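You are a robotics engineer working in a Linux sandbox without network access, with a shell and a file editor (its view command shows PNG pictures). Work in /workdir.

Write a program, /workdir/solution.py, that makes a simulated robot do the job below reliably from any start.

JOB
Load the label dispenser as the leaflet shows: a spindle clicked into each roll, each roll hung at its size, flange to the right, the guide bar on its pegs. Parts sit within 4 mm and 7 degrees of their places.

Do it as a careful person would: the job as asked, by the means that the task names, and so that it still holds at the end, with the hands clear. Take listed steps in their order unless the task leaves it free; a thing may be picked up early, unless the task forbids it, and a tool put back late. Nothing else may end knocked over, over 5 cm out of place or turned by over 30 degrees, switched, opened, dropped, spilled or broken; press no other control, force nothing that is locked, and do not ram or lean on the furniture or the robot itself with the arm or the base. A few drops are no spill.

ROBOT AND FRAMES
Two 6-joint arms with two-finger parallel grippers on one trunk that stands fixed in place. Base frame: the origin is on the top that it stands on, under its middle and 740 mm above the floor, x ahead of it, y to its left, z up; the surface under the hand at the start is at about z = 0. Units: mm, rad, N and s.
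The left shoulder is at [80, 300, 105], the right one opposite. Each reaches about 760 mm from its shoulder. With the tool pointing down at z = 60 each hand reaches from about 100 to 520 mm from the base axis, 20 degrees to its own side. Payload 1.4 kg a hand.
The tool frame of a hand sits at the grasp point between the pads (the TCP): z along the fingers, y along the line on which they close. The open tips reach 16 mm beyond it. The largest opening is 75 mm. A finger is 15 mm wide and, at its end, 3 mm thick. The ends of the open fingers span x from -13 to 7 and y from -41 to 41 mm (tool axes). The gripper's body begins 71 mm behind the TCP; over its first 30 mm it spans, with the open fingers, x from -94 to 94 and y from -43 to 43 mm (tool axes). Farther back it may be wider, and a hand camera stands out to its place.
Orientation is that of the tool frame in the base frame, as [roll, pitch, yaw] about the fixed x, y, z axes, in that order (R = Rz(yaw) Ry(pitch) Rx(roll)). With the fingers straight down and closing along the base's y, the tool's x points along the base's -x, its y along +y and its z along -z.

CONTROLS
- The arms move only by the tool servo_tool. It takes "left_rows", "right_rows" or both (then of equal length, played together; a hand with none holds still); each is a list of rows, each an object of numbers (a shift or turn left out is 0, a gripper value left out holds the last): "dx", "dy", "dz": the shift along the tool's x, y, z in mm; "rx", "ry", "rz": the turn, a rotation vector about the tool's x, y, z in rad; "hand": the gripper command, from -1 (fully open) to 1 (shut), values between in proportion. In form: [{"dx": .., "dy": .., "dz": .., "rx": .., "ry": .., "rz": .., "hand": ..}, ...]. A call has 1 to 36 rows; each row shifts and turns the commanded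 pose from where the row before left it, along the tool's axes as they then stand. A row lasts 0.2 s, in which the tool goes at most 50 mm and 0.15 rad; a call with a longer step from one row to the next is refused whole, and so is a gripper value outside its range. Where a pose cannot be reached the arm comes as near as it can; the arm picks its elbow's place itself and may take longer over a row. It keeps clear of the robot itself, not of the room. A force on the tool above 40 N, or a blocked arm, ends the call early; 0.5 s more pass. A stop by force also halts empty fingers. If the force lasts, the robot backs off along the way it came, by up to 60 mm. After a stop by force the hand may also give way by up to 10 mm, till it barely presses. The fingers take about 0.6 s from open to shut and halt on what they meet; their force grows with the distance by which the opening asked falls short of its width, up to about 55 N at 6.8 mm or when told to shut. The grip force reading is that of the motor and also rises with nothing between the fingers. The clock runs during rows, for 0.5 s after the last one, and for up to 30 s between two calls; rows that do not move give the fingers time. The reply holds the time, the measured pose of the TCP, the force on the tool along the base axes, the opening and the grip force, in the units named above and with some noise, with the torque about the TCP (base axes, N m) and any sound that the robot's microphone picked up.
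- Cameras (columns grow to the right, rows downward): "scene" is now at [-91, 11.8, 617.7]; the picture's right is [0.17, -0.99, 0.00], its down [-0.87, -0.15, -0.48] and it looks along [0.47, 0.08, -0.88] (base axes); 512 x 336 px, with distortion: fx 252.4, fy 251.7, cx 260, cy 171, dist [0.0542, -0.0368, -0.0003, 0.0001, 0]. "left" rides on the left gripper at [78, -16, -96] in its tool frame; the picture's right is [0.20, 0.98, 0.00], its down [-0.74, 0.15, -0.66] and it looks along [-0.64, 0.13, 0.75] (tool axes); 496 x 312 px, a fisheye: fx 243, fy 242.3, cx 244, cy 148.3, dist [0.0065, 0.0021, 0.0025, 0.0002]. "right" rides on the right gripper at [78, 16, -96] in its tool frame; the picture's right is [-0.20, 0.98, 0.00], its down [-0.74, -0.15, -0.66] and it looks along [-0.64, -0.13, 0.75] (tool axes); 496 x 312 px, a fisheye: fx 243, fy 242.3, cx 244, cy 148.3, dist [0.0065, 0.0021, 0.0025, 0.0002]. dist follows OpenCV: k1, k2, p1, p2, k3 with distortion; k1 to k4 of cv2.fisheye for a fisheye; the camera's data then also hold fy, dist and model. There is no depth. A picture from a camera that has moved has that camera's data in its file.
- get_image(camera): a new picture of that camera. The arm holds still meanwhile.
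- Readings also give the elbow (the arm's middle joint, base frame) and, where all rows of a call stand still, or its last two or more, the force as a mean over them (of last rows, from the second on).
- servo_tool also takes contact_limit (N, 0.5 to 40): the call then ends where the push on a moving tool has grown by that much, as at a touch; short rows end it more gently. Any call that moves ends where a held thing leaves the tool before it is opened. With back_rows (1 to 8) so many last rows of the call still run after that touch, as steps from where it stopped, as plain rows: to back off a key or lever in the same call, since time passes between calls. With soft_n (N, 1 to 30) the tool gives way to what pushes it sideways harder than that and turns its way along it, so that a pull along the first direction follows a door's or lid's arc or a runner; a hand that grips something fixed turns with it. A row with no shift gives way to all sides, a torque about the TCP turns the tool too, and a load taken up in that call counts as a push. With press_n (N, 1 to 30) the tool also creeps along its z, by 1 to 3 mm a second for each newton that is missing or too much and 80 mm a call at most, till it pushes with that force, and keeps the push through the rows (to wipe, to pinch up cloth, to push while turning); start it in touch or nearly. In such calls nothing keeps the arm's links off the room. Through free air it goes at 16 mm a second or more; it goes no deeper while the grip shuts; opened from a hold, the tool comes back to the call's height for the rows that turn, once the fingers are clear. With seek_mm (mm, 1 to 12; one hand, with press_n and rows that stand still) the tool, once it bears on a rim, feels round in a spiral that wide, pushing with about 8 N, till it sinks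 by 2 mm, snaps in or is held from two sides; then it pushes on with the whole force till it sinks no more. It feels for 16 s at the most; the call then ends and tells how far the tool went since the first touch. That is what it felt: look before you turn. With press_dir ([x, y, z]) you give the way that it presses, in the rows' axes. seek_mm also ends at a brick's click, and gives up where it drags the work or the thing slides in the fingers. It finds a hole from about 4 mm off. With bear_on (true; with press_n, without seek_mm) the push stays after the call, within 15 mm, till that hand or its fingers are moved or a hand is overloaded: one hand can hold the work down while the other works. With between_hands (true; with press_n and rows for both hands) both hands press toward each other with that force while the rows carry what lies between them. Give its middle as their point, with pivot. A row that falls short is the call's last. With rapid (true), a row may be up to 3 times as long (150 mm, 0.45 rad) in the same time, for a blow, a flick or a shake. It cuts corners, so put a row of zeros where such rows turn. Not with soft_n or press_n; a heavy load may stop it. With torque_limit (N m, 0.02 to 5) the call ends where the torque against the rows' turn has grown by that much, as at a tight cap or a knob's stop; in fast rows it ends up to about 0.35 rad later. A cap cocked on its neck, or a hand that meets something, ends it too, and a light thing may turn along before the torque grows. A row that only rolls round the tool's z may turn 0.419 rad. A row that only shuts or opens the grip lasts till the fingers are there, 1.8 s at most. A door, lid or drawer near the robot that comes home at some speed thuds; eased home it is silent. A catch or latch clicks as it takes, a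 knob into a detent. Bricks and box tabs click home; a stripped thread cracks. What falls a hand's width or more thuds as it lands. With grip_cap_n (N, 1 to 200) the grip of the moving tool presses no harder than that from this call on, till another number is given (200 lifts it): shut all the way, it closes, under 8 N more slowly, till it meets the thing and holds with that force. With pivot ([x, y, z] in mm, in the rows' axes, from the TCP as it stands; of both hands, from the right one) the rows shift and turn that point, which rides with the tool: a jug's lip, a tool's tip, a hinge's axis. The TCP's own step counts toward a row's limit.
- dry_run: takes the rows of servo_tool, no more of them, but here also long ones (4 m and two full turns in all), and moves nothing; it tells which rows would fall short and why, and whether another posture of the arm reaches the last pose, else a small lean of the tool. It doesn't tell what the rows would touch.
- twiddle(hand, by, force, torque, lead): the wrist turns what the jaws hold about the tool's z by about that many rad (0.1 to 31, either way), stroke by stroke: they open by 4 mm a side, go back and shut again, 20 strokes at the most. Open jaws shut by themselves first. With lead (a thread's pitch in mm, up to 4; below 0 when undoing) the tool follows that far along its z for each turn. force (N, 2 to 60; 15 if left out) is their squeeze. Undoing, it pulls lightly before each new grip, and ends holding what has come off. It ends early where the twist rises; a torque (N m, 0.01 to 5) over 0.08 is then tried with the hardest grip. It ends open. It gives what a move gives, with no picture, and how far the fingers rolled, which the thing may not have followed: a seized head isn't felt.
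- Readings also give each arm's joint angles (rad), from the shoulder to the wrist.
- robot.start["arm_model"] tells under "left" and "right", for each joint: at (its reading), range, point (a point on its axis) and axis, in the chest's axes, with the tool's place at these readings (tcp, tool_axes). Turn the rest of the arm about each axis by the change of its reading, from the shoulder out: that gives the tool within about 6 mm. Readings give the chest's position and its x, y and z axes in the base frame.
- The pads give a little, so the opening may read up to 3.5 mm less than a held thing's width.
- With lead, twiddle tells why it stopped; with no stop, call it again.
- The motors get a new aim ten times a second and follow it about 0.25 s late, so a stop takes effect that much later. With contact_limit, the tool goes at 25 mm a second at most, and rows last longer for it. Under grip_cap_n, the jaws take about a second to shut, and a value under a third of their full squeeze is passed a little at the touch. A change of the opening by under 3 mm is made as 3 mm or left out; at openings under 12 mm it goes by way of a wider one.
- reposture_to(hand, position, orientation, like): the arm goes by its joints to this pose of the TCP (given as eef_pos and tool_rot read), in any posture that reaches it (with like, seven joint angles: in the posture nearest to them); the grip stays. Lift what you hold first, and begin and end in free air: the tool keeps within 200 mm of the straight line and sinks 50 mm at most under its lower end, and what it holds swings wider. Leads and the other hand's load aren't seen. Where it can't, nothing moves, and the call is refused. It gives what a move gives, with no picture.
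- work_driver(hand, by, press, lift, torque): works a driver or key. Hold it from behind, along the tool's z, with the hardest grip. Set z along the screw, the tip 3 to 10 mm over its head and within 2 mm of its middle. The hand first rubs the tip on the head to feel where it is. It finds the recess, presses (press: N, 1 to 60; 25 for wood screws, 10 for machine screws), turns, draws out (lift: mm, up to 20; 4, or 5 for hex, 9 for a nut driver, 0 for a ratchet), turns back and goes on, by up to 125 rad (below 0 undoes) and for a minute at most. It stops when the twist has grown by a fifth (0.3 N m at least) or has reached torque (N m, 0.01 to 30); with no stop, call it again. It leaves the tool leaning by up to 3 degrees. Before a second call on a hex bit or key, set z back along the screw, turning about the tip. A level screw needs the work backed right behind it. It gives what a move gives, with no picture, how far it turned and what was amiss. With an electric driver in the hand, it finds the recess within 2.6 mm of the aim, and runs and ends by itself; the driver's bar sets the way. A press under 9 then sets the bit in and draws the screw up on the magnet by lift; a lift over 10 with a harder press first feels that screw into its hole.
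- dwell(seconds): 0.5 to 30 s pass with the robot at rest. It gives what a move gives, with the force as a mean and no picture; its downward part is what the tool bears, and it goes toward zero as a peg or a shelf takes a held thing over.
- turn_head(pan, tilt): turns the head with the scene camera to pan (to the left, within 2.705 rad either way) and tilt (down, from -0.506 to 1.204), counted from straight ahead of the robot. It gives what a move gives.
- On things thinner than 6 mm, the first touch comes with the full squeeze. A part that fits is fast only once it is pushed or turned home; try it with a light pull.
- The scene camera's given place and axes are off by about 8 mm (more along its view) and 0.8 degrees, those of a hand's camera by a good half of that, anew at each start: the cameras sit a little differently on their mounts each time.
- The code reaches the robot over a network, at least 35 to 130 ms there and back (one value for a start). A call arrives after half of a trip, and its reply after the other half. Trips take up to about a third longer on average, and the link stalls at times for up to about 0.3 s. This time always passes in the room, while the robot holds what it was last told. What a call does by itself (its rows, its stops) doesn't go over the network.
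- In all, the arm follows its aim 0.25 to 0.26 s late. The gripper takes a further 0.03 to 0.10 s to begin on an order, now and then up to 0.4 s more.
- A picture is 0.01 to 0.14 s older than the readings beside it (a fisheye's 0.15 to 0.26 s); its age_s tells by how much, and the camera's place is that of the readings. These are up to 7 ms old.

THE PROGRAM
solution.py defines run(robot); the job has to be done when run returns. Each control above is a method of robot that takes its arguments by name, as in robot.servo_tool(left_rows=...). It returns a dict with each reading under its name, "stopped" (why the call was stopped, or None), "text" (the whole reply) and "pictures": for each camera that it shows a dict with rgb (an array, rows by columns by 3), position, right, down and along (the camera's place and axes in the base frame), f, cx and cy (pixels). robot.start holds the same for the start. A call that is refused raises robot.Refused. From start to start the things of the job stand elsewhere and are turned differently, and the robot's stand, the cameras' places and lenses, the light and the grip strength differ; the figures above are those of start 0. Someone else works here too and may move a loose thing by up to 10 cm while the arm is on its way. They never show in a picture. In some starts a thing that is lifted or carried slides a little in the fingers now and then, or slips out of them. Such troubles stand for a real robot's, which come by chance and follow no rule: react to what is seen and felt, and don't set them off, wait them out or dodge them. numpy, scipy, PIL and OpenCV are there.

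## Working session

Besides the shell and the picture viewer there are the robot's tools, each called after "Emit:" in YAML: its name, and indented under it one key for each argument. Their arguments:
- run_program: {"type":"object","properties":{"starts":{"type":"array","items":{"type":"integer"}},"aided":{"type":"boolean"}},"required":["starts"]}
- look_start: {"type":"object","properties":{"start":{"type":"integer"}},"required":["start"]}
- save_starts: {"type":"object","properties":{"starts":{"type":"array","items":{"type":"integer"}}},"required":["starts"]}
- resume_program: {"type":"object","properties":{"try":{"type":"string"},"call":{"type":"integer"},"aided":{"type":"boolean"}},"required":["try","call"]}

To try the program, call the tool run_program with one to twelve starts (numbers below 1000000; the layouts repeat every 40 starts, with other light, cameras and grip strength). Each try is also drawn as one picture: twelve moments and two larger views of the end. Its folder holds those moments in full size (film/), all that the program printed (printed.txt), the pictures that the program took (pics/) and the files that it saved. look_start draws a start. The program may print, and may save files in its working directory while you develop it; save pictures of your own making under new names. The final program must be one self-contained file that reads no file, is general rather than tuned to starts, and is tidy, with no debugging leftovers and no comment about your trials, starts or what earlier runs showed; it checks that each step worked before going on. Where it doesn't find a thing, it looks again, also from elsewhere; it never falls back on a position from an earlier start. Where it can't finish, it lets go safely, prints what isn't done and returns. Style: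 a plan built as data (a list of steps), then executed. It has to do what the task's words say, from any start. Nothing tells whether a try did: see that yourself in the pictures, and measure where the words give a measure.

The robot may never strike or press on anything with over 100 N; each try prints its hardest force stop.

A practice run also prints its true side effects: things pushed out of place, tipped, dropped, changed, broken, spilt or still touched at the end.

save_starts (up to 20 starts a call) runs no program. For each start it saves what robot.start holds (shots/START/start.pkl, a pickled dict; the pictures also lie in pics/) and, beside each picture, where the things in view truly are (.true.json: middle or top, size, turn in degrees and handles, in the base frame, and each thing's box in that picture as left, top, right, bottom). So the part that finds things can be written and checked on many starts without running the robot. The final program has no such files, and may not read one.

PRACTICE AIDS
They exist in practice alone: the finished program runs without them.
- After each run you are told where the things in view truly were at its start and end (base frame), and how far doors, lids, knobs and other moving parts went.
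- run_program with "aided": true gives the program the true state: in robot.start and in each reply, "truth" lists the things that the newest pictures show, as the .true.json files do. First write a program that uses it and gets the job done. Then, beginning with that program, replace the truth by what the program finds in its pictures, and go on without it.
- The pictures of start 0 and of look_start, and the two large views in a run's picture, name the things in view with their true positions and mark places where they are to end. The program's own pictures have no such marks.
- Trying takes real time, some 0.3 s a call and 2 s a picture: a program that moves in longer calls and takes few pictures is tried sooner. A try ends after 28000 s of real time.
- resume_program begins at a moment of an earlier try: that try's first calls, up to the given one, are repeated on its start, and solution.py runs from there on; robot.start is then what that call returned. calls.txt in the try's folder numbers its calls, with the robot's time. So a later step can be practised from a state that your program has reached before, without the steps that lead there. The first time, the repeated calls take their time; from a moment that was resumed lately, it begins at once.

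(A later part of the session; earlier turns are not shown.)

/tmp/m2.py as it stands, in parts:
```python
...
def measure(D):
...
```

```bash
cd /workdir && cmp solution.py final.py && wc -l solution.py && ls runs | tail -15 && cat /tmp/m2.py | head -60
```

```text
2242 solution.py
068_start333
068_start334
068_start335
069_start342
069_start343
069_start344
069_start345
069_start346
069_start347
069_start348
069_start349
069_start350
069_start351
069_start352
069_start353
import numpy as np,sys
def measure(D):
  for s,(d,rolls,bar,sp) in D.items():
    a=np.radians(d[2]); R=np.array([[np.cos(a),np.sin(a)],[-np.sin(a),np.cos(a)]])
    loc=lambda p:R@(np.array(p[:2])-d[:2])-(0,12.5)
    ang=lambda y,o:abs((y-d[2]-o+90)%180-90)
    r=np.array([loc(p)-((k-1)*72,0) for k,p in enumerate(rolls)])
    S=sorted((loc(p) for p in sp),key=lambda p:p[0]); S=np.array([p-((k-1)*72,0) for k,p in enumerate(S)])
    print(s,'roll max',np.linalg.norm(r,axis=1).max().round(1),'| spindle max',np.linalg.norm(S,axis=1).max().round(1),'flange side',(S-r)[:,0].round(1),'| bar',np.linalg.norm(loc(bar)-(0,-40)).round(1),'| deg',max([ang(p[2],90) for p in rolls]+[ang(bar[2],0)]))
```

```bash
cd /workdir && ls runs/069_start351 runs/069_start343 && ls runs/069_start351/film && tail -30 runs/069_start351/printed.txt && echo ---- && tail -30 runs/069_start343/printed.txt
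```

```text
runs/069_start343:
calls.txt
film
film.png
pics
printed.txt
solution.py

runs/069_start351:
calls.txt
film
film.png
pics
printed.txt
solution.py
00_0s.png
01_38s.png
02_83s.png
03_154s.png
04_226s.png
05_276s.png
06_384s.png
07_533s.png
08_693s.png
09_858s.png
10_918s.png
11_992s.png
The dispenser is loaded.
----
hang roll M at its size: the left arm was stopped: stopped in row 5 (left hand): the held thing left the tool; the commanded pose is now the measured one
The dispenser is loaded.
```

Emit:
run_program:
  starts: [336,337,338,339,340,341,354,355,356,357,358,359]

```text
start 336: the program ran to its end; ended at 914 s after 585 calls; force stops 0; side effects: none; picture: runs/070_start336/film.png
truly, at the start (base frame, mm): dispenser base middle [288.0, -50.0, 32.0], turned -90.0 degrees; label roll middle [331.0, 136.0, 28.0], turned 16.0 degrees; label roll middle [384.0, 236.0, 10.0], turned 159.0 degrees; label roll middle [216.0, 243.0, 10.0], turned -54.0 degrees; guide bar middle [113.0, -51.0, 6.0], turned 85.0 degrees; roll spindle middle [222.0, -250.0, 28.0], turned 83.0 degrees; roll spindle middle [301.0, -260.0, 28.0], turned 83.0 degrees; roll spindle middle [416.0, -158.0, 15.0], turned -4.0 degrees; spindle block middle [301.0, -260.0, 9.0], turned -97.0 degrees; cone holder middle [400.0, -422.0, 21.0], turned -90.0 degrees; cone holder middle [315.0, -422.0, 21.0], turned -90.0 degrees; loading block middle [276.0, 148.0, 9.0], turned -91.0 degrees; cone holder middle [230.0, -422.0, 21.0], turned -90.0 degrees; cone dish middle [399.0, -505.0, 6.0], turned -90.0 degrees; cone dish middle [307.0, -505.0, 6.0], turned -90.0 degrees; label dispenser leaflet middle [561.0, -54.0, 133.0], turned -91.0 degrees
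truly, at the end (base frame, mm): dispenser base middle [287.0, -50.0, 32.0], turned -90.0 degrees; label roll middle [300.0, 23.0, 52.0], turned 180.0 degrees; label roll middle [299.0, -48.0, 52.0], turned 0.0 degrees; label roll middle [300.0, -119.0, 52.0], turned -179.0 degrees; guide bar middle [260.0, -50.0, 21.0], turned 90.0 degrees; roll spindle middle [299.0, -50.0, 52.0], turned -180.0 degrees; roll spindle middle [300.0, -121.0, 52.0], turned -179.0 degrees; roll spindle middle [300.0, 22.0, 52.0], turned 180.0 degrees
The dispenser is loaded.

start 337: the program ran to its end; ended at 980 s after 642 calls; force stops 0; side effects: none; picture: runs/070_start337/film.png
truly, at the start (base frame, mm): dispenser base middle [288.0, -67.0, 32.0], turned -96.0 degrees; label roll middle [335.0, 115.0, 25.0], turned -92.0 degrees; label roll middle [416.0, 155.0, 28.0], turned -134.0 degrees; label roll middle [229.0, 176.0, 23.0], turned -122.0 degrees; guide bar middle [142.0, -60.0, 6.0], turned -97.0 degrees; roll spindle middle [165.0, -237.0, 28.0], turned 88.0 degrees; roll spindle middle [245.0, -240.0, 28.0], turned 88.0 degrees; roll spindle middle [415.0, -63.0, 15.0], turned -19.0 degrees; cone holder middle [400.0, -422.0, 21.0], turned -90.0 degrees; cone holder middle [315.0, -422.0, 21.0], turned -90.0 degrees; spindle block middle [245.0, -240.0, 9.0], turned -92.0 degrees; loading block middle [317.0, 152.0, 9.0], turned -76.0 degrees; cone holder middle [230.0, -422.0, 21.0], turned -90.0 degrees; cone dish middle [399.0, -505.0, 6.0], turned -90.0 degrees; cone dish middle [307.0, -505.0, 6.0], turned -90.0 degrees; cone dish middle [215.0, -505.0, 6.0], turned -90.0 degrees
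truly, at the end (base frame, mm): dispenser base middle [288.0, -67.0, 32.0], turned -96.0 degrees; label roll middle [307.0, 3.0, 52.0], turned 174.0 degrees; label roll middle [300.0, -68.0, 52.0], turned -6.0 degrees; label roll middle [294.0, -138.0, 52.0], turned -6.0 degrees; guide bar middle [260.0, -64.0, 21.0], turned 84.0 degrees; roll spindle middle [294.0, -140.0, 52.0], turned -6.0 degrees; roll spindle middle [300.0, -69.0, 52.0], turned -6.0 degrees; roll spindle middle [307.0, 1.0, 52.0], turned -6.0 degrees
The dispenser is loaded.

start 338: the program ran to its end; ended at 958 s after 617 calls; force stops 0; side effects: none; picture: runs/070_start338/film.png
truly, at the start (base frame, mm): dispenser base middle [338.0, -23.0, 32.0], turned 180.0 degrees; label roll middle [314.0, 354.0, 10.0], turned -16.0 degrees; label roll middle [409.0, 348.0, 10.0], turned 121.0 degrees; label roll middle [254.0, 235.0, 24.0], turned 128.0 degrees; guide bar middle [156.0, 65.0, 6.0], turned -84.0 degrees; roll spindle middle [240.0, -185.0, 28.0], turned 107.0 degrees; roll spindle middle [316.0, -161.0, 28.0], turned 107.0 degrees; roll spindle middle [393.0, -138.0, 28.0], turned 107.0 degrees; cone holder middle [400.0, -322.0, 21.0], turned -90.0 degrees; cone holder middle [315.0, -322.0, 21.0], turned -90.0 degrees; cone dish middle [399.0, -405.0, 6.0], turned -90.0 degrees; loading block middle [339.0, 165.0, 9.0], turned -106.0 degrees; cone dish middle [307.0, -405.0, 6.0], turned -90.0 degrees; spindle block middle [316.0, -161.0, 9.0], turned -73.0 degrees; cone holder middle [230.0, -322.0, 21.0], turned -90.0 degrees; cone dish middle [215.0, -405.0, 6.0], turned -90.0 degrees
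truly, at the end (base frame, mm): dispenser base middle [338.0, -23.0, 32.0], turned 180.0 degrees; label roll middle [411.0, -36.0, 52.0], turned 89.0 degrees; label roll middle [339.0, -35.0, 52.0], turned -91.0 degrees; label roll middle [269.0, -36.0, 52.0], turned -91.0 degrees; guide bar middle [339.0, 4.0, 21.0], turned 0.0 degrees; roll spindle middle [267.0, -36.0, 52.0], turned 89.0 degrees; roll spindle middle [337.0, -35.0, 52.0], turned 89.0 degrees; roll spindle middle [410.0, -36.0, 52.0], turned 89.0 degrees
put the guide bar on its pegs: the guide bar is not between the fingers
The dispenser is loaded.

start 339: the program ran to its end; ended at 1064 s after 631 calls; force stops 0; side effects: none; picture: runs/070_start339/film.png
truly, at the start (base frame, mm): dispenser base middle [281.0, 40.0, 32.0], turned -94.0 degrees; label roll middle [290.0, 252.0, 28.0], turned -67.0 degrees; label roll middle [404.0, 113.0, 10.0], turned -111.0 degrees; label roll middle [189.0, 329.0, 28.0], turned -22.0 degrees; guide bar middle [168.0, -40.0, 6.0], turned -80.0 degrees; roll spindle middle [153.0, -242.0, 15.0], turned -86.0 degrees; roll spindle middle [236.0, -222.0, 15.0], turned -161.0 degrees; roll spindle middle [411.0, -143.0, 28.0], turned 90.0 degrees; cone holder middle [400.0, -322.0, 21.0], turned -90.0 degrees; cone holder middle [315.0, -322.0, 21.0], turned -90.0 degrees; cone dish middle [399.0, -405.0, 6.0], turned -90.0 degrees; loading block middle [257.0, 287.0, 9.0], turned -122.0 degrees; cone dish middle [307.0, -405.0, 6.0], turned -90.0 degrees; cone holder middle [230.0, -322.0, 21.0], turned -90.0 degrees; spindle block middle [331.0, -144.0, 9.0], turned -90.0 degrees; label dispenser leaflet middle [567.0,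 144.0, 133.0], turned -93.0 degrees
truly, at the end (base frame, mm): dispenser base middle [281.0, 40.0, 32.0], turned -94.0 degrees; label roll middle [299.0, 113.0, 52.0], turned -5.0 degrees; label roll middle [294.0, 40.0, 52.0], turned -5.0 degrees; label roll middle [288.0, -31.0, 52.0], turned 176.0 degrees; guide bar middle [253.0, 41.0, 21.0], turned -95.0 degrees; roll spindle middle [288.0, -33.0, 52.0], turned -5.0 degrees; roll spindle middle [294.0, 39.0, 52.0], turned -5.0 degrees; roll spindle middle [299.0, 111.0, 52.0], turned 175.0 degrees
The dispenser is loaded.

start 340: the program ran to its end; ended at 978 s after 607 calls; force stops 0; side effects: none; picture: runs/070_start340/film.png
truly, at the start (base frame, mm): dispenser base middle [286.0, 40.0, 32.0], turned -85.0 degrees; label roll middle [327.0, 296.0, 28.0], turned 77.0 degrees; label roll middle [407.0, 123.0, 10.0], turned -12.0 degrees; label roll middle [160.0, 308.0, 24.0], turned -8.0 degrees; guide bar middle [175.0, 50.0, 6.0], turned -96.0 degrees; roll spindle middle [229.0, -252.0, 15.0], turned 180.0 degrees; roll spindle middle [258.0, -148.0, 28.0], turned 91.0 degrees; roll spindle middle [348.0, -207.0, 15.0], turned 77.0 degrees; cone holder middle [400.0, -322.0, 21.0], turned -90.0 degrees; cone holder middle [315.0, -322.0, 21.0], turned -90.0 degrees; cone dish middle [399.0, -405.0, 6.0], turned -90.0 degrees; cone dish middle [307.0, -405.0, 6.0], turned -90.0 degrees; loading block middle [248.0, 284.0, 9.0], turned -78.0 degrees; cone holder middle [230.0, -322.0, 21.0], turned -90.0 degrees; spindle block middle [258.0, -148.0, 9.0], turned -89.0 degrees; cone dish middle [215.0, -405.0, 6.0], turned -90.0 degrees
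truly, at the end (base frame, mm): dispenser base middle [286.0, 40.0, 32.0], turned -85.0 degrees; label roll middle [292.0, 115.0, 52.0], turned 5.0 degrees; label roll middle [299.0, 41.0, 52.0], turned -175.0 degrees; label roll middle [305.0, -29.0, 52.0], turned 5.0 degrees; guide bar middle [259.0, 38.0, 21.0], turned -85.0 degrees; roll spindle middle [305.0, -30.0, 52.0], turned 5.0 degrees; roll spindle middle [292.0, 113.0, 52.0], turned -175.0 degrees; roll spindle middle [299.0, 39.0, 52.0], turned 5.0 degrees
The dispenser is loaded.

start 341: the program ran to its end; ended at 887 s after 549 calls; force stops 0; side effects: none; picture: runs/070_start341/film.png
truly, at the start (base frame, mm): dispenser base middle [312.0, 43.0, 32.0], turned -125.0 degrees; label roll middle [238.0, 288.0, 28.0], turned -101.0 degrees; label roll middle [316.0, 273.0, 28.0], turned -51.0 degrees; label roll middle [159.0, 302.0, 28.0], turned -1.0 degrees; guide bar middle [142.0, 93.0, 6.0], turned -82.0 degrees; roll spindle middle [130.0, -210.0, 15.0], turned -159.0 degrees; roll spindle middle [235.0, -229.0, 15.0], turned -133.0 degrees; roll spindle middle [368.0, -257.0, 15.0], turned 174.0 degrees; cone holder middle [400.0, -322.0, 21.0], turned -90.0 degrees; cone holder middle [315.0, -322.0, 21.0], turned -90.0 degrees; cone dish middle [399.0, -405.0, 6.0], turned -90.0 degrees; cone dish middle [307.0, -405.0, 6.0], turned -90.0 degrees; loading block middle [238.0, 288.0, 9.0], turned -101.0 degrees; cone holder middle [230.0, -322.0, 21.0], turned -90.0 degrees; spindle block middle [310.0, -150.0, 9.0], turned -90.0 degrees; cone dish middle [215.0, -405.0, 6.0], turned -90.0 degrees
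truly, at the end (base frame, mm): dispenser base middle [312.0, 43.0, 32.0], turned -125.0 degrees; label roll middle [365.0, 96.0, 52.0], turned 145.0 degrees; label roll middle [323.0, 38.0, 52.0], turned -35.0 degrees; label roll middle [281.0, -22.0, 52.0], turned 145.0 degrees; guide bar middle [289.0, 59.0, 21.0], turned 55.0 degrees; roll spindle middle [364.0, 94.0, 52.0], turned 145.0 degrees; roll spindle middle [322.0, 36.0, 52.0], turned -35.0 degrees; roll spindle middle [280.0, -23.0, 52.0], turned -35.0 degrees
The dispenser is loaded.

start 354: the program ran to its end; ended at 945 s after 560 calls; force stops 0; side effects: none; picture: runs/070_start354/film.png
truly, at the start (base frame, mm): dispenser base middle [268.0, 139.0, 32.0], turned -92.0 degrees; label roll middle [302.0, 379.0, 28.0], turned -80.0 degrees; label roll middle [393.0, 368.0, 28.0], turned -67.0 degrees; label roll middle [223.0, 365.0, 28.0], turned 20.0 degrees; guide bar middle [137.0, 56.0, 6.0], turned 91.0 degrees; roll spindle middle [88.0, -78.0, 15.0], turned -110.0 degrees; roll spindle middle [253.0, -138.0, 15.0], turned -102.0 degrees; roll spindle middle [373.0, 20.0, 15.0], turned 145.0 degrees; cone dish middle [399.0, -305.0, 6.0], turned -90.0 degrees; cone holder middle [400.0, -222.0, 21.0], turned -90.0 degrees; cone dish middle [307.0, -305.0, 6.0], turned -90.0 degrees; cone holder middle [315.0, -222.0, 21.0], turned -90.0 degrees; loading block middle [302.0, 379.0, 9.0], turned -80.0 degrees; cone holder middle [230.0, -222.0, 21.0], turned -90.0 degrees; thread stand leaflet middle [584.0, -400.0, 133.0], turned -90.0 degrees; cone dish middle [215.0, -305.0, 6.0], turned -90.0 degrees
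truly, at the end (base frame, mm): dispenser base middle [268.0, 139.0, 32.0], turned -92.0 degrees; label roll middle [282.0, 213.0, 52.0], turned -1.0 degrees; label roll middle [281.0, 140.0, 52.0], turned 178.0 degrees; label roll middle [279.0, 67.0, 52.0], turned 178.0 degrees; guide bar middle [240.0, 140.0, 21.0], turned -91.0 degrees; roll spindle middle [281.0, 138.0, 52.0], turned 178.0 degrees; roll spindle middle [279.0, 66.0, 52.0], turned -2.0 degrees; roll spindle middle [282.0, 211.0, 52.0], turned 179.0 degrees
The dispenser is loaded.

start 355: the program ran to its end; ended at 941 s after 607 calls; force stops 0; side effects: none; picture: runs/070_start355/film.png
truly, at the start (base frame, mm): dispenser base middle [320.0, 40.0, 32.0], turned 88.0 degrees; label roll middle [285.0, 343.0, 10.0], turned -114.0 degrees; label roll middle [413.0, 315.0, 10.0], turned -153.0 degrees; label roll middle [146.0, 221.0, 23.0], turned 125.0 degrees; guide bar middle [147.0, 99.0, 6.0], turned 132.0 degrees; roll spindle middle [151.0, -192.0, 28.0], turned 89.0 degrees; roll spindle middle [180.0, -59.0, 15.0], turned 77.0 degrees; roll spindle middle [311.0, -194.0, 28.0], turned 89.0 degrees; cone holder middle [350.0, -322.0, 21.0], turned -90.0 degrees; cone dish middle [349.0, -405.0, 6.0], turned -90.0 degrees; cone holder middle [265.0, -322.0, 21.0], turned -90.0 degrees; loading block middle [260.0, 255.0, 9.0], turned -90.0 degrees; cone dish middle [257.0, -405.0, 6.0], turned -90.0 degrees; spindle block middle [231.0, -193.0, 9.0], turned -91.0 degrees; cone holder middle [180.0, -322.0, 21.0], turned -90.0 degrees; thread stand leaflet middle [534.0, -500.0, 133.0], turned -90.0 degrees
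truly, at the end (base frame, mm): dispenser base middle [320.0, 40.0, 32.0], turned 88.0 degrees; label roll middle [305.0, -34.0, 52.0], turned -2.0 degrees; label roll middle [307.0, 37.0, 52.0], turned -3.0 degrees; label roll middle [311.0, 109.0, 52.0], turned -3.0 degrees; guide bar middle [348.0, 38.0, 21.0], turned -92.0 degrees; roll spindle middle [311.0, 111.0, 52.0], turned -3.0 degrees; roll spindle middle [305.0, -32.0, 52.0], turned 178.0 degrees; roll spindle middle [307.0, 39.0, 52.0], turned -3.0 degrees
The dispenser is loaded.

start 356: the program ran to its end; ended at 989 s after 621 calls; force stops 0; side effects: none; picture: runs/070_start356/film.png
truly, at the start (base frame, mm): dispenser base middle [301.0, -76.0, 32.0], turned -107.0 degrees; label roll middle [267.0, 226.0, 28.0], turned 136.0 degrees; label roll middle [420.0, 235.0, 10.0], turned -166.0 degrees; label roll middle [145.0, 207.0, 25.0], turned 179.0 degrees; guide bar middle [167.0, -58.0, 6.0], turned 98.0 degrees; roll spindle middle [213.0, -297.0, 28.0], turned 88.0 degrees; roll spindle middle [293.0, -299.0, 28.0], turned 88.0 degrees; roll spindle middle [373.0, -302.0, 28.0], turned 88.0 degrees; spindle block middle [293.0, -299.0, 9.0], turned -92.0 degrees; cone holder middle [400.0, -422.0, 21.0], turned -90.0 degrees; cone holder middle [315.0, -422.0, 21.0], turned -90.0 degrees; loading block middle [249.0, 202.0, 9.0], turned -71.0 degrees; cone holder middle [230.0, -422.0, 21.0], turned -90.0 degrees; cone dish middle [399.0, -505.0, 6.0], turned -90.0 degrees; label dispenser leaflet middle [558.0, -102.0, 133.0], turned -94.0 degrees; cone dish middle [307.0, -505.0, 6.0], turned -90.0 degrees
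truly, at the end (base frame, mm): dispenser base middle [301.0, -76.0, 32.0], turned -107.0 degrees; label roll middle [335.0, -9.0, 52.0], turned -17.0 degrees; label roll middle [313.0, -78.0, 52.0], turned -17.0 degrees; label roll middle [292.0, -147.0, 52.0], turned -17.0 degrees; guide bar middle [274.0, -69.0, 21.0], turned 72.0 degrees; roll spindle middle [334.0, -10.0, 52.0], turned -17.0 degrees; roll spindle middle [313.0, -79.0, 52.0], turned -17.0 degrees; roll spindle middle [292.0, -149.0, 52.0], turned -17.0 degrees
The dispenser is loaded.

start 357: the program ran to its end; ended at 927 s after 581 calls; force stops 0; side effects: none; picture: runs/070_start357/film.png
truly, at the start (base frame, mm): dispenser base middle [254.0, -45.0, 32.0], turned -89.0 degrees; label roll middle [297.0, 219.0, 10.0], turned -76.0 degrees; label roll middle [430.0, 72.0, 10.0], turned -100.0 degrees; label roll middle [217.0, 228.0, 10.0], turned 76.0 degrees; guide bar middle [139.0, -12.0, 6.0], turned -100.0 degrees; roll spindle middle [208.0, -258.0, 28.0], turned 99.0 degrees; roll spindle middle [287.0, -245.0, 28.0], turned 99.0 degrees; roll spindle middle [366.0, -232.0, 28.0], turned 99.0 degrees; cone holder middle [400.0, -422.0, 21.0], turned -90.0 degrees; spindle block middle [287.0, -245.0, 9.0], turned -81.0 degrees; cone holder middle [315.0, -422.0, 21.0], turned -90.0 degrees; loading block middle [310.0, 155.0, 9.0], turned -90.0 degrees; cone holder middle [230.0, -422.0, 21.0], turned -90.0 degrees; cone dish middle [399.0, -505.0, 6.0], turned -90.0 degrees; cone dish middle [307.0, -505.0, 6.0], turned -90.0 degrees; label dispenser leaflet middle [574.0, -50.0, 133.0], turned -90.0 degrees
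truly, at the end (base frame, mm): dispenser base middle [254.0, -45.0, 32.0], turned -89.0 degrees; label roll middle [265.0, 30.0, 52.0], turned -179.0 degrees; label roll middle [266.0, -43.0, 52.0], turned 1.0 degrees; label roll middle [267.0, -115.0, 52.0], turned 1.0 degrees; guide bar middle [226.0, -46.0, 21.0], turned -89.0 degrees; roll spindle middle [267.0, -116.0, 52.0], turned -179.0 degrees; roll spindle middle [266.0, -45.0, 52.0], turned -179.0 degrees; roll spindle middle [265.0, 28.0, 52.0], turned -179.0 degrees
The dispenser is loaded.

start 358: the program ran to its end; ended at 1018 s after 639 calls; force stops 0; side effects: none; picture: runs/070_start358/film.png
truly, at the start (base frame, mm): dispenser base middle [288.0, -50.0, 32.0], turned -90.0 degrees; label roll middle [319.0, 171.0, 28.0], turned 152.0 degrees; label roll middle [396.0, 30.0, 10.0], turned -30.0 degrees; label roll middle [124.0, 123.0, 16.0], turned 126.0 degrees; guide bar middle [117.0, -21.0, 6.0], turned 88.0 degrees; roll spindle middle [154.0, -302.0, 15.0], turned 64.0 degrees; roll spindle middle [255.0, -337.0, 15.0], turned -163.0 degrees; roll spindle middle [404.0, -363.0, 15.0], turned 153.0 degrees; spindle block middle [310.0, -250.0, 9.0], turned -90.0 degrees; loading block middle [371.0, 183.0, 9.0], turned -97.0 degrees; cone holder middle [400.0, -422.0, 21.0], turned -90.0 degrees; cone holder middle [315.0, -422.0, 21.0], turned -90.0 degrees; label dispenser leaflet middle [562.0, -131.0, 133.0], turned -90.0 degrees; cone holder middle [230.0, -422.0, 21.0], turned -90.0 degrees; cone dish middle [399.0, -505.0, 6.0], turned -90.0 degrees; cone dish middle [307.0, -505.0, 6.0], turned -90.0 degrees
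truly, at the end (base frame, mm): dispenser base middle [288.0, -50.0, 32.0], turned -90.0 degrees; label roll middle [301.0, 23.0, 52.0], turned 180.0 degrees; label roll middle [301.0, -47.0, 52.0], turned 0.0 degrees; label roll middle [301.0, -119.0, 52.0], turned 0.0 degrees; guide bar middle [260.0, -50.0, 21.0], turned 90.0 degrees; roll spindle middle [301.0, 21.0, 52.0], turned 180.0 degrees; roll spindle middle [301.0, -49.0, 52.0], turned 180.0 degrees; roll spindle middle [301.0, -121.0, 52.0], turned 180.0 degrees
put the guide bar on its pegs: the right arm does not reach
The dispenser is loaded.

start 359: the program ran to its end; ended at 1019 s after 617 calls; force stops 0; side effects: none; picture: runs/070_start359/film.png
truly, at the start (base frame, mm): dispenser base middle [288.0, 50.0, 32.0], turned -90.0 degrees; label roll middle [278.0, 335.0, 10.0], turned -24.0 degrees; label roll middle [401.0, 286.0, 28.0], turned -107.0 degrees; label roll middle [218.0, 227.0, 28.0], turned -21.0 degrees; guide bar middle [147.0, 63.0, 6.0], turned -114.0 degrees; roll spindle middle [260.0, -216.0, 28.0], turned 107.0 degrees; roll spindle middle [336.0, -193.0, 28.0], turned 107.0 degrees; roll spindle middle [416.0, -62.0, 15.0], turned 18.0 degrees; cone holder middle [400.0, -322.0, 21.0], turned -90.0 degrees; cone holder middle [315.0, -322.0, 21.0], turned -90.0 degrees; loading block middle [310.0, 255.0, 9.0], turned -90.0 degrees; cone dish middle [399.0, -405.0, 6.0], turned -90.0 degrees; spindle block middle [336.0, -193.0, 9.0], turned -73.0 degrees; cone dish middle [307.0, -405.0, 6.0], turned -90.0 degrees; cone holder middle [230.0, -322.0, 21.0], turned -90.0 degrees; cone dish middle [215.0, -405.0, 6.0], turned -90.0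 degrees
truly, at the end (base frame, mm): dispenser base middle [293.0, -9.0, 32.0], turned -90.0 degrees; label roll middle [306.0, 63.0, 52.0], turned 180.0 degrees; label roll middle [305.0, -8.0, 52.0], turned 0.0 degrees; label roll middle [305.0, -79.0, 52.0], turned -180.0 degrees; guide bar middle [266.0, -9.0, 21.0], turned -90.0 degrees; roll spindle middle [305.0, -81.0, 52.0], turned 0.0 degrees; roll spindle middle [305.0, -10.0, 52.0], turned 0.0 degrees; roll spindle middle [306.0, 61.0, 52.0], turned 0.0 degrees
The dispenser is loaded.
```

```bash
cd /tmp && cat > m3.py <<'E'
from m2 import measure
measure({
336:((287,-50,-90),[(300,23,180),(299,-48,0),(300,-119,-179)],(260,-50,90),[(299,-50),(300,-121),(300,22)]),
337:((288,-67,-96),[(307,3,174),(300,-68,-6),(294,-138,-6)],(260,-64,84),[(294,-140),(300,-69),(307,1)]),
338:((338,-23,180),[(411,-36,89),(339,-35,-91),(269,-36,-91)],(339,4,0),[(267,-36),(337,-35),(410,-36)]),
339:((281,40,-94),[(299,113,-5),(294,40,-5),(288,-31,176)],(253,41,-95),[(288,-33),(294,39),(299,111)]),
340:((286,40,-85),[(292,115,5),(299,41,-175),(305,-29,5)],(259,38,-85),[(305,-30),(292,113),(299,39)]),
341:((312,43,-125),[(365,96,145),(323,38,-35),(281,-22,145)],(289,59,55),[(364,94),(322,36),(280,-23)]),
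354:((268,139,-92),[(282,213,-1),(281,140,178),(279,67,178)],(240,140,-91),[(281,138),(279,66),(282,211)]),
355:((320,40,88),[(305,-34,-2),(307,37,-3),(311,109,-3)],(348,38,-92),[(311,111),(305,-32),(307,39)]),
356:((301,-76,-107),[(335,-9,-17),(313,-78,-17),(292,-147,-17)],(274,-69,72),[(334,-10),(313,-79),(292,-149)]),
357:((254,-45,-89),[(265,30,-179),(266,-43,1),(267,-115,1)],(226,-46,-89),[(267,-116),(266,-45),(265,28)]),
358:((288,-50,-90),[(301,23,180),(301,-47,0),(301,-119,0)],(260,-50,90),[(301,21),(301,-49),(301,-121)]),
359:((293,-9,-90),[(306,63,180),(305,-8,0),(305,-79,-180)],(266,-9,-90),[(305,-81),(305,-10),(306,61)]),
})
E
python3 m3.py; cd /workdir; cmp solution.py runs/070_start359/solution.py && echo same; grep -rl "truly" runs/069_start342 | head; ls runs/070_start359/film
```

```text
336 roll max 3.0 | spindle max 1.1 flange side [1. 2. 2.] | bar 0.5 | deg 1
337 roll max 2.2 | spindle max 2.5 flange side [2. 1. 2.] | bar 0.7 | deg 0
338 roll max 3.0 | spindle max 1.1 flange side [1. 2. 2.] | bar 1.1 | deg 1
339 roll max 2.1 | spindle max 0.5 flange side [2. 1. 2.] | bar 1.1 | deg 1
340 roll max 2.2 | spindle max 2.2 flange side [2. 2. 1.] | bar 0.6 | deg 0
341 roll max 2.3 | spindle max 1.0 flange side [2.2 2.2 1.4] | bar 0.5 | deg 0
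354 roll max 2.7 | spindle max 1.2 flange side [2. 2. 1.] | bar 0.5 | deg 1
355 roll max 3.5 | spindle max 1.7 flange side [2. 2. 2.] | bar 1.2 | deg 1
356 roll max 2.1 | spindle max 0.8 flange side [1.2 1.  1.9] | bar 1.3 | deg 1
357 roll max 2.8 | spindle max 1.1 flange side [2. 2. 1.] | bar 0.7 | deg 0
358 roll max 3.0 | spindle max 1.1 flange side [2. 2. 2.] | bar 0.5 | deg 0
359 roll max 2.1 | spindle max 2.1 flange side [2. 2. 2.] | bar 0.5 | deg 0
same
00_0s.png
01_39s.png
02_98s.png
03_142s.png
04_204s.png
05_260s.png
06_409s.png
07_563s.png
08_693s.png
09_810s.png
10_934s.png
11_1019s.png
```

View /workdir/runs/070_start359/film.png

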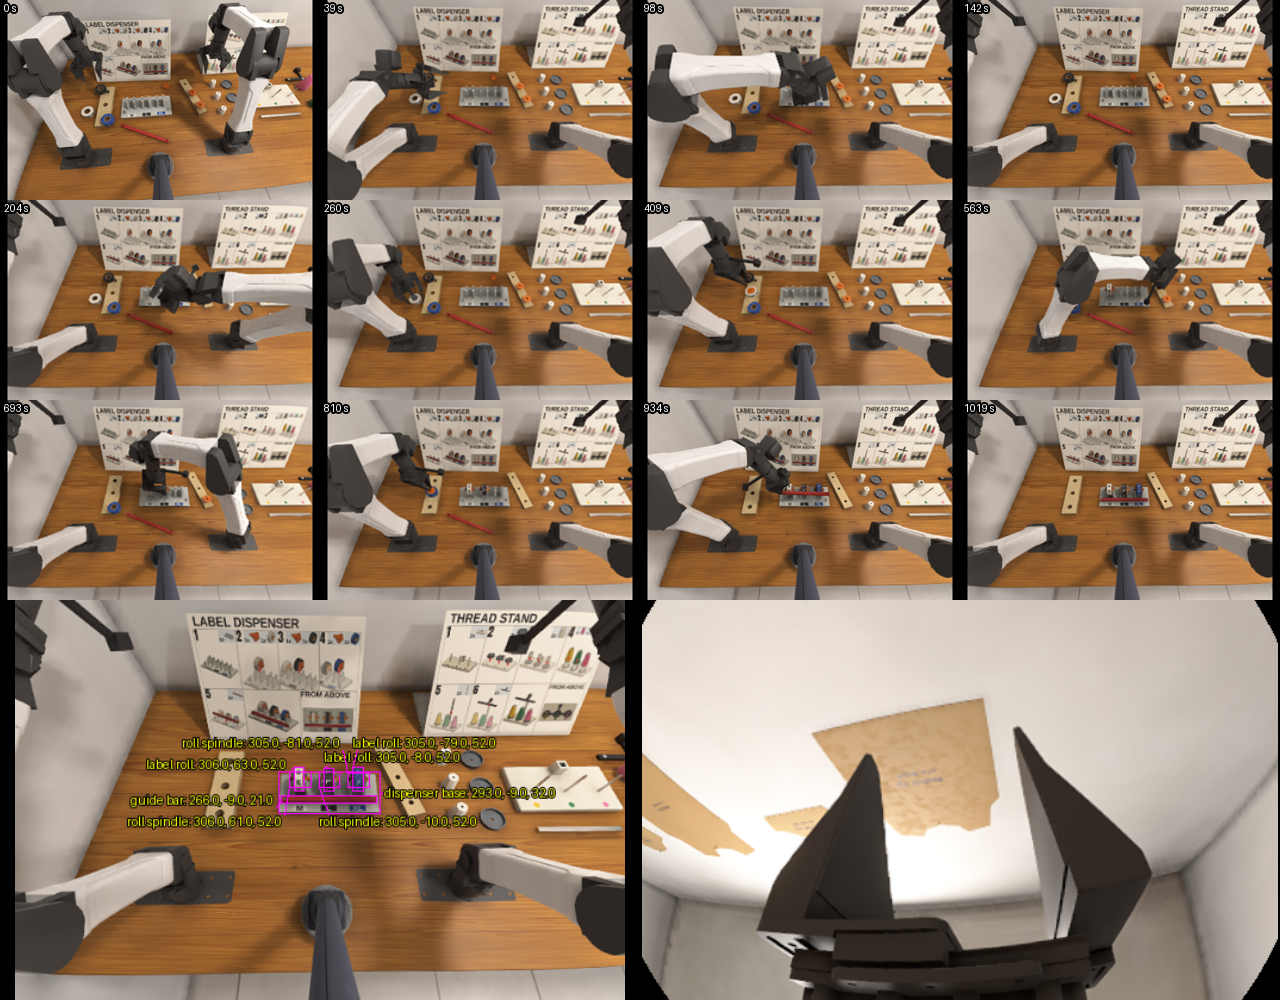

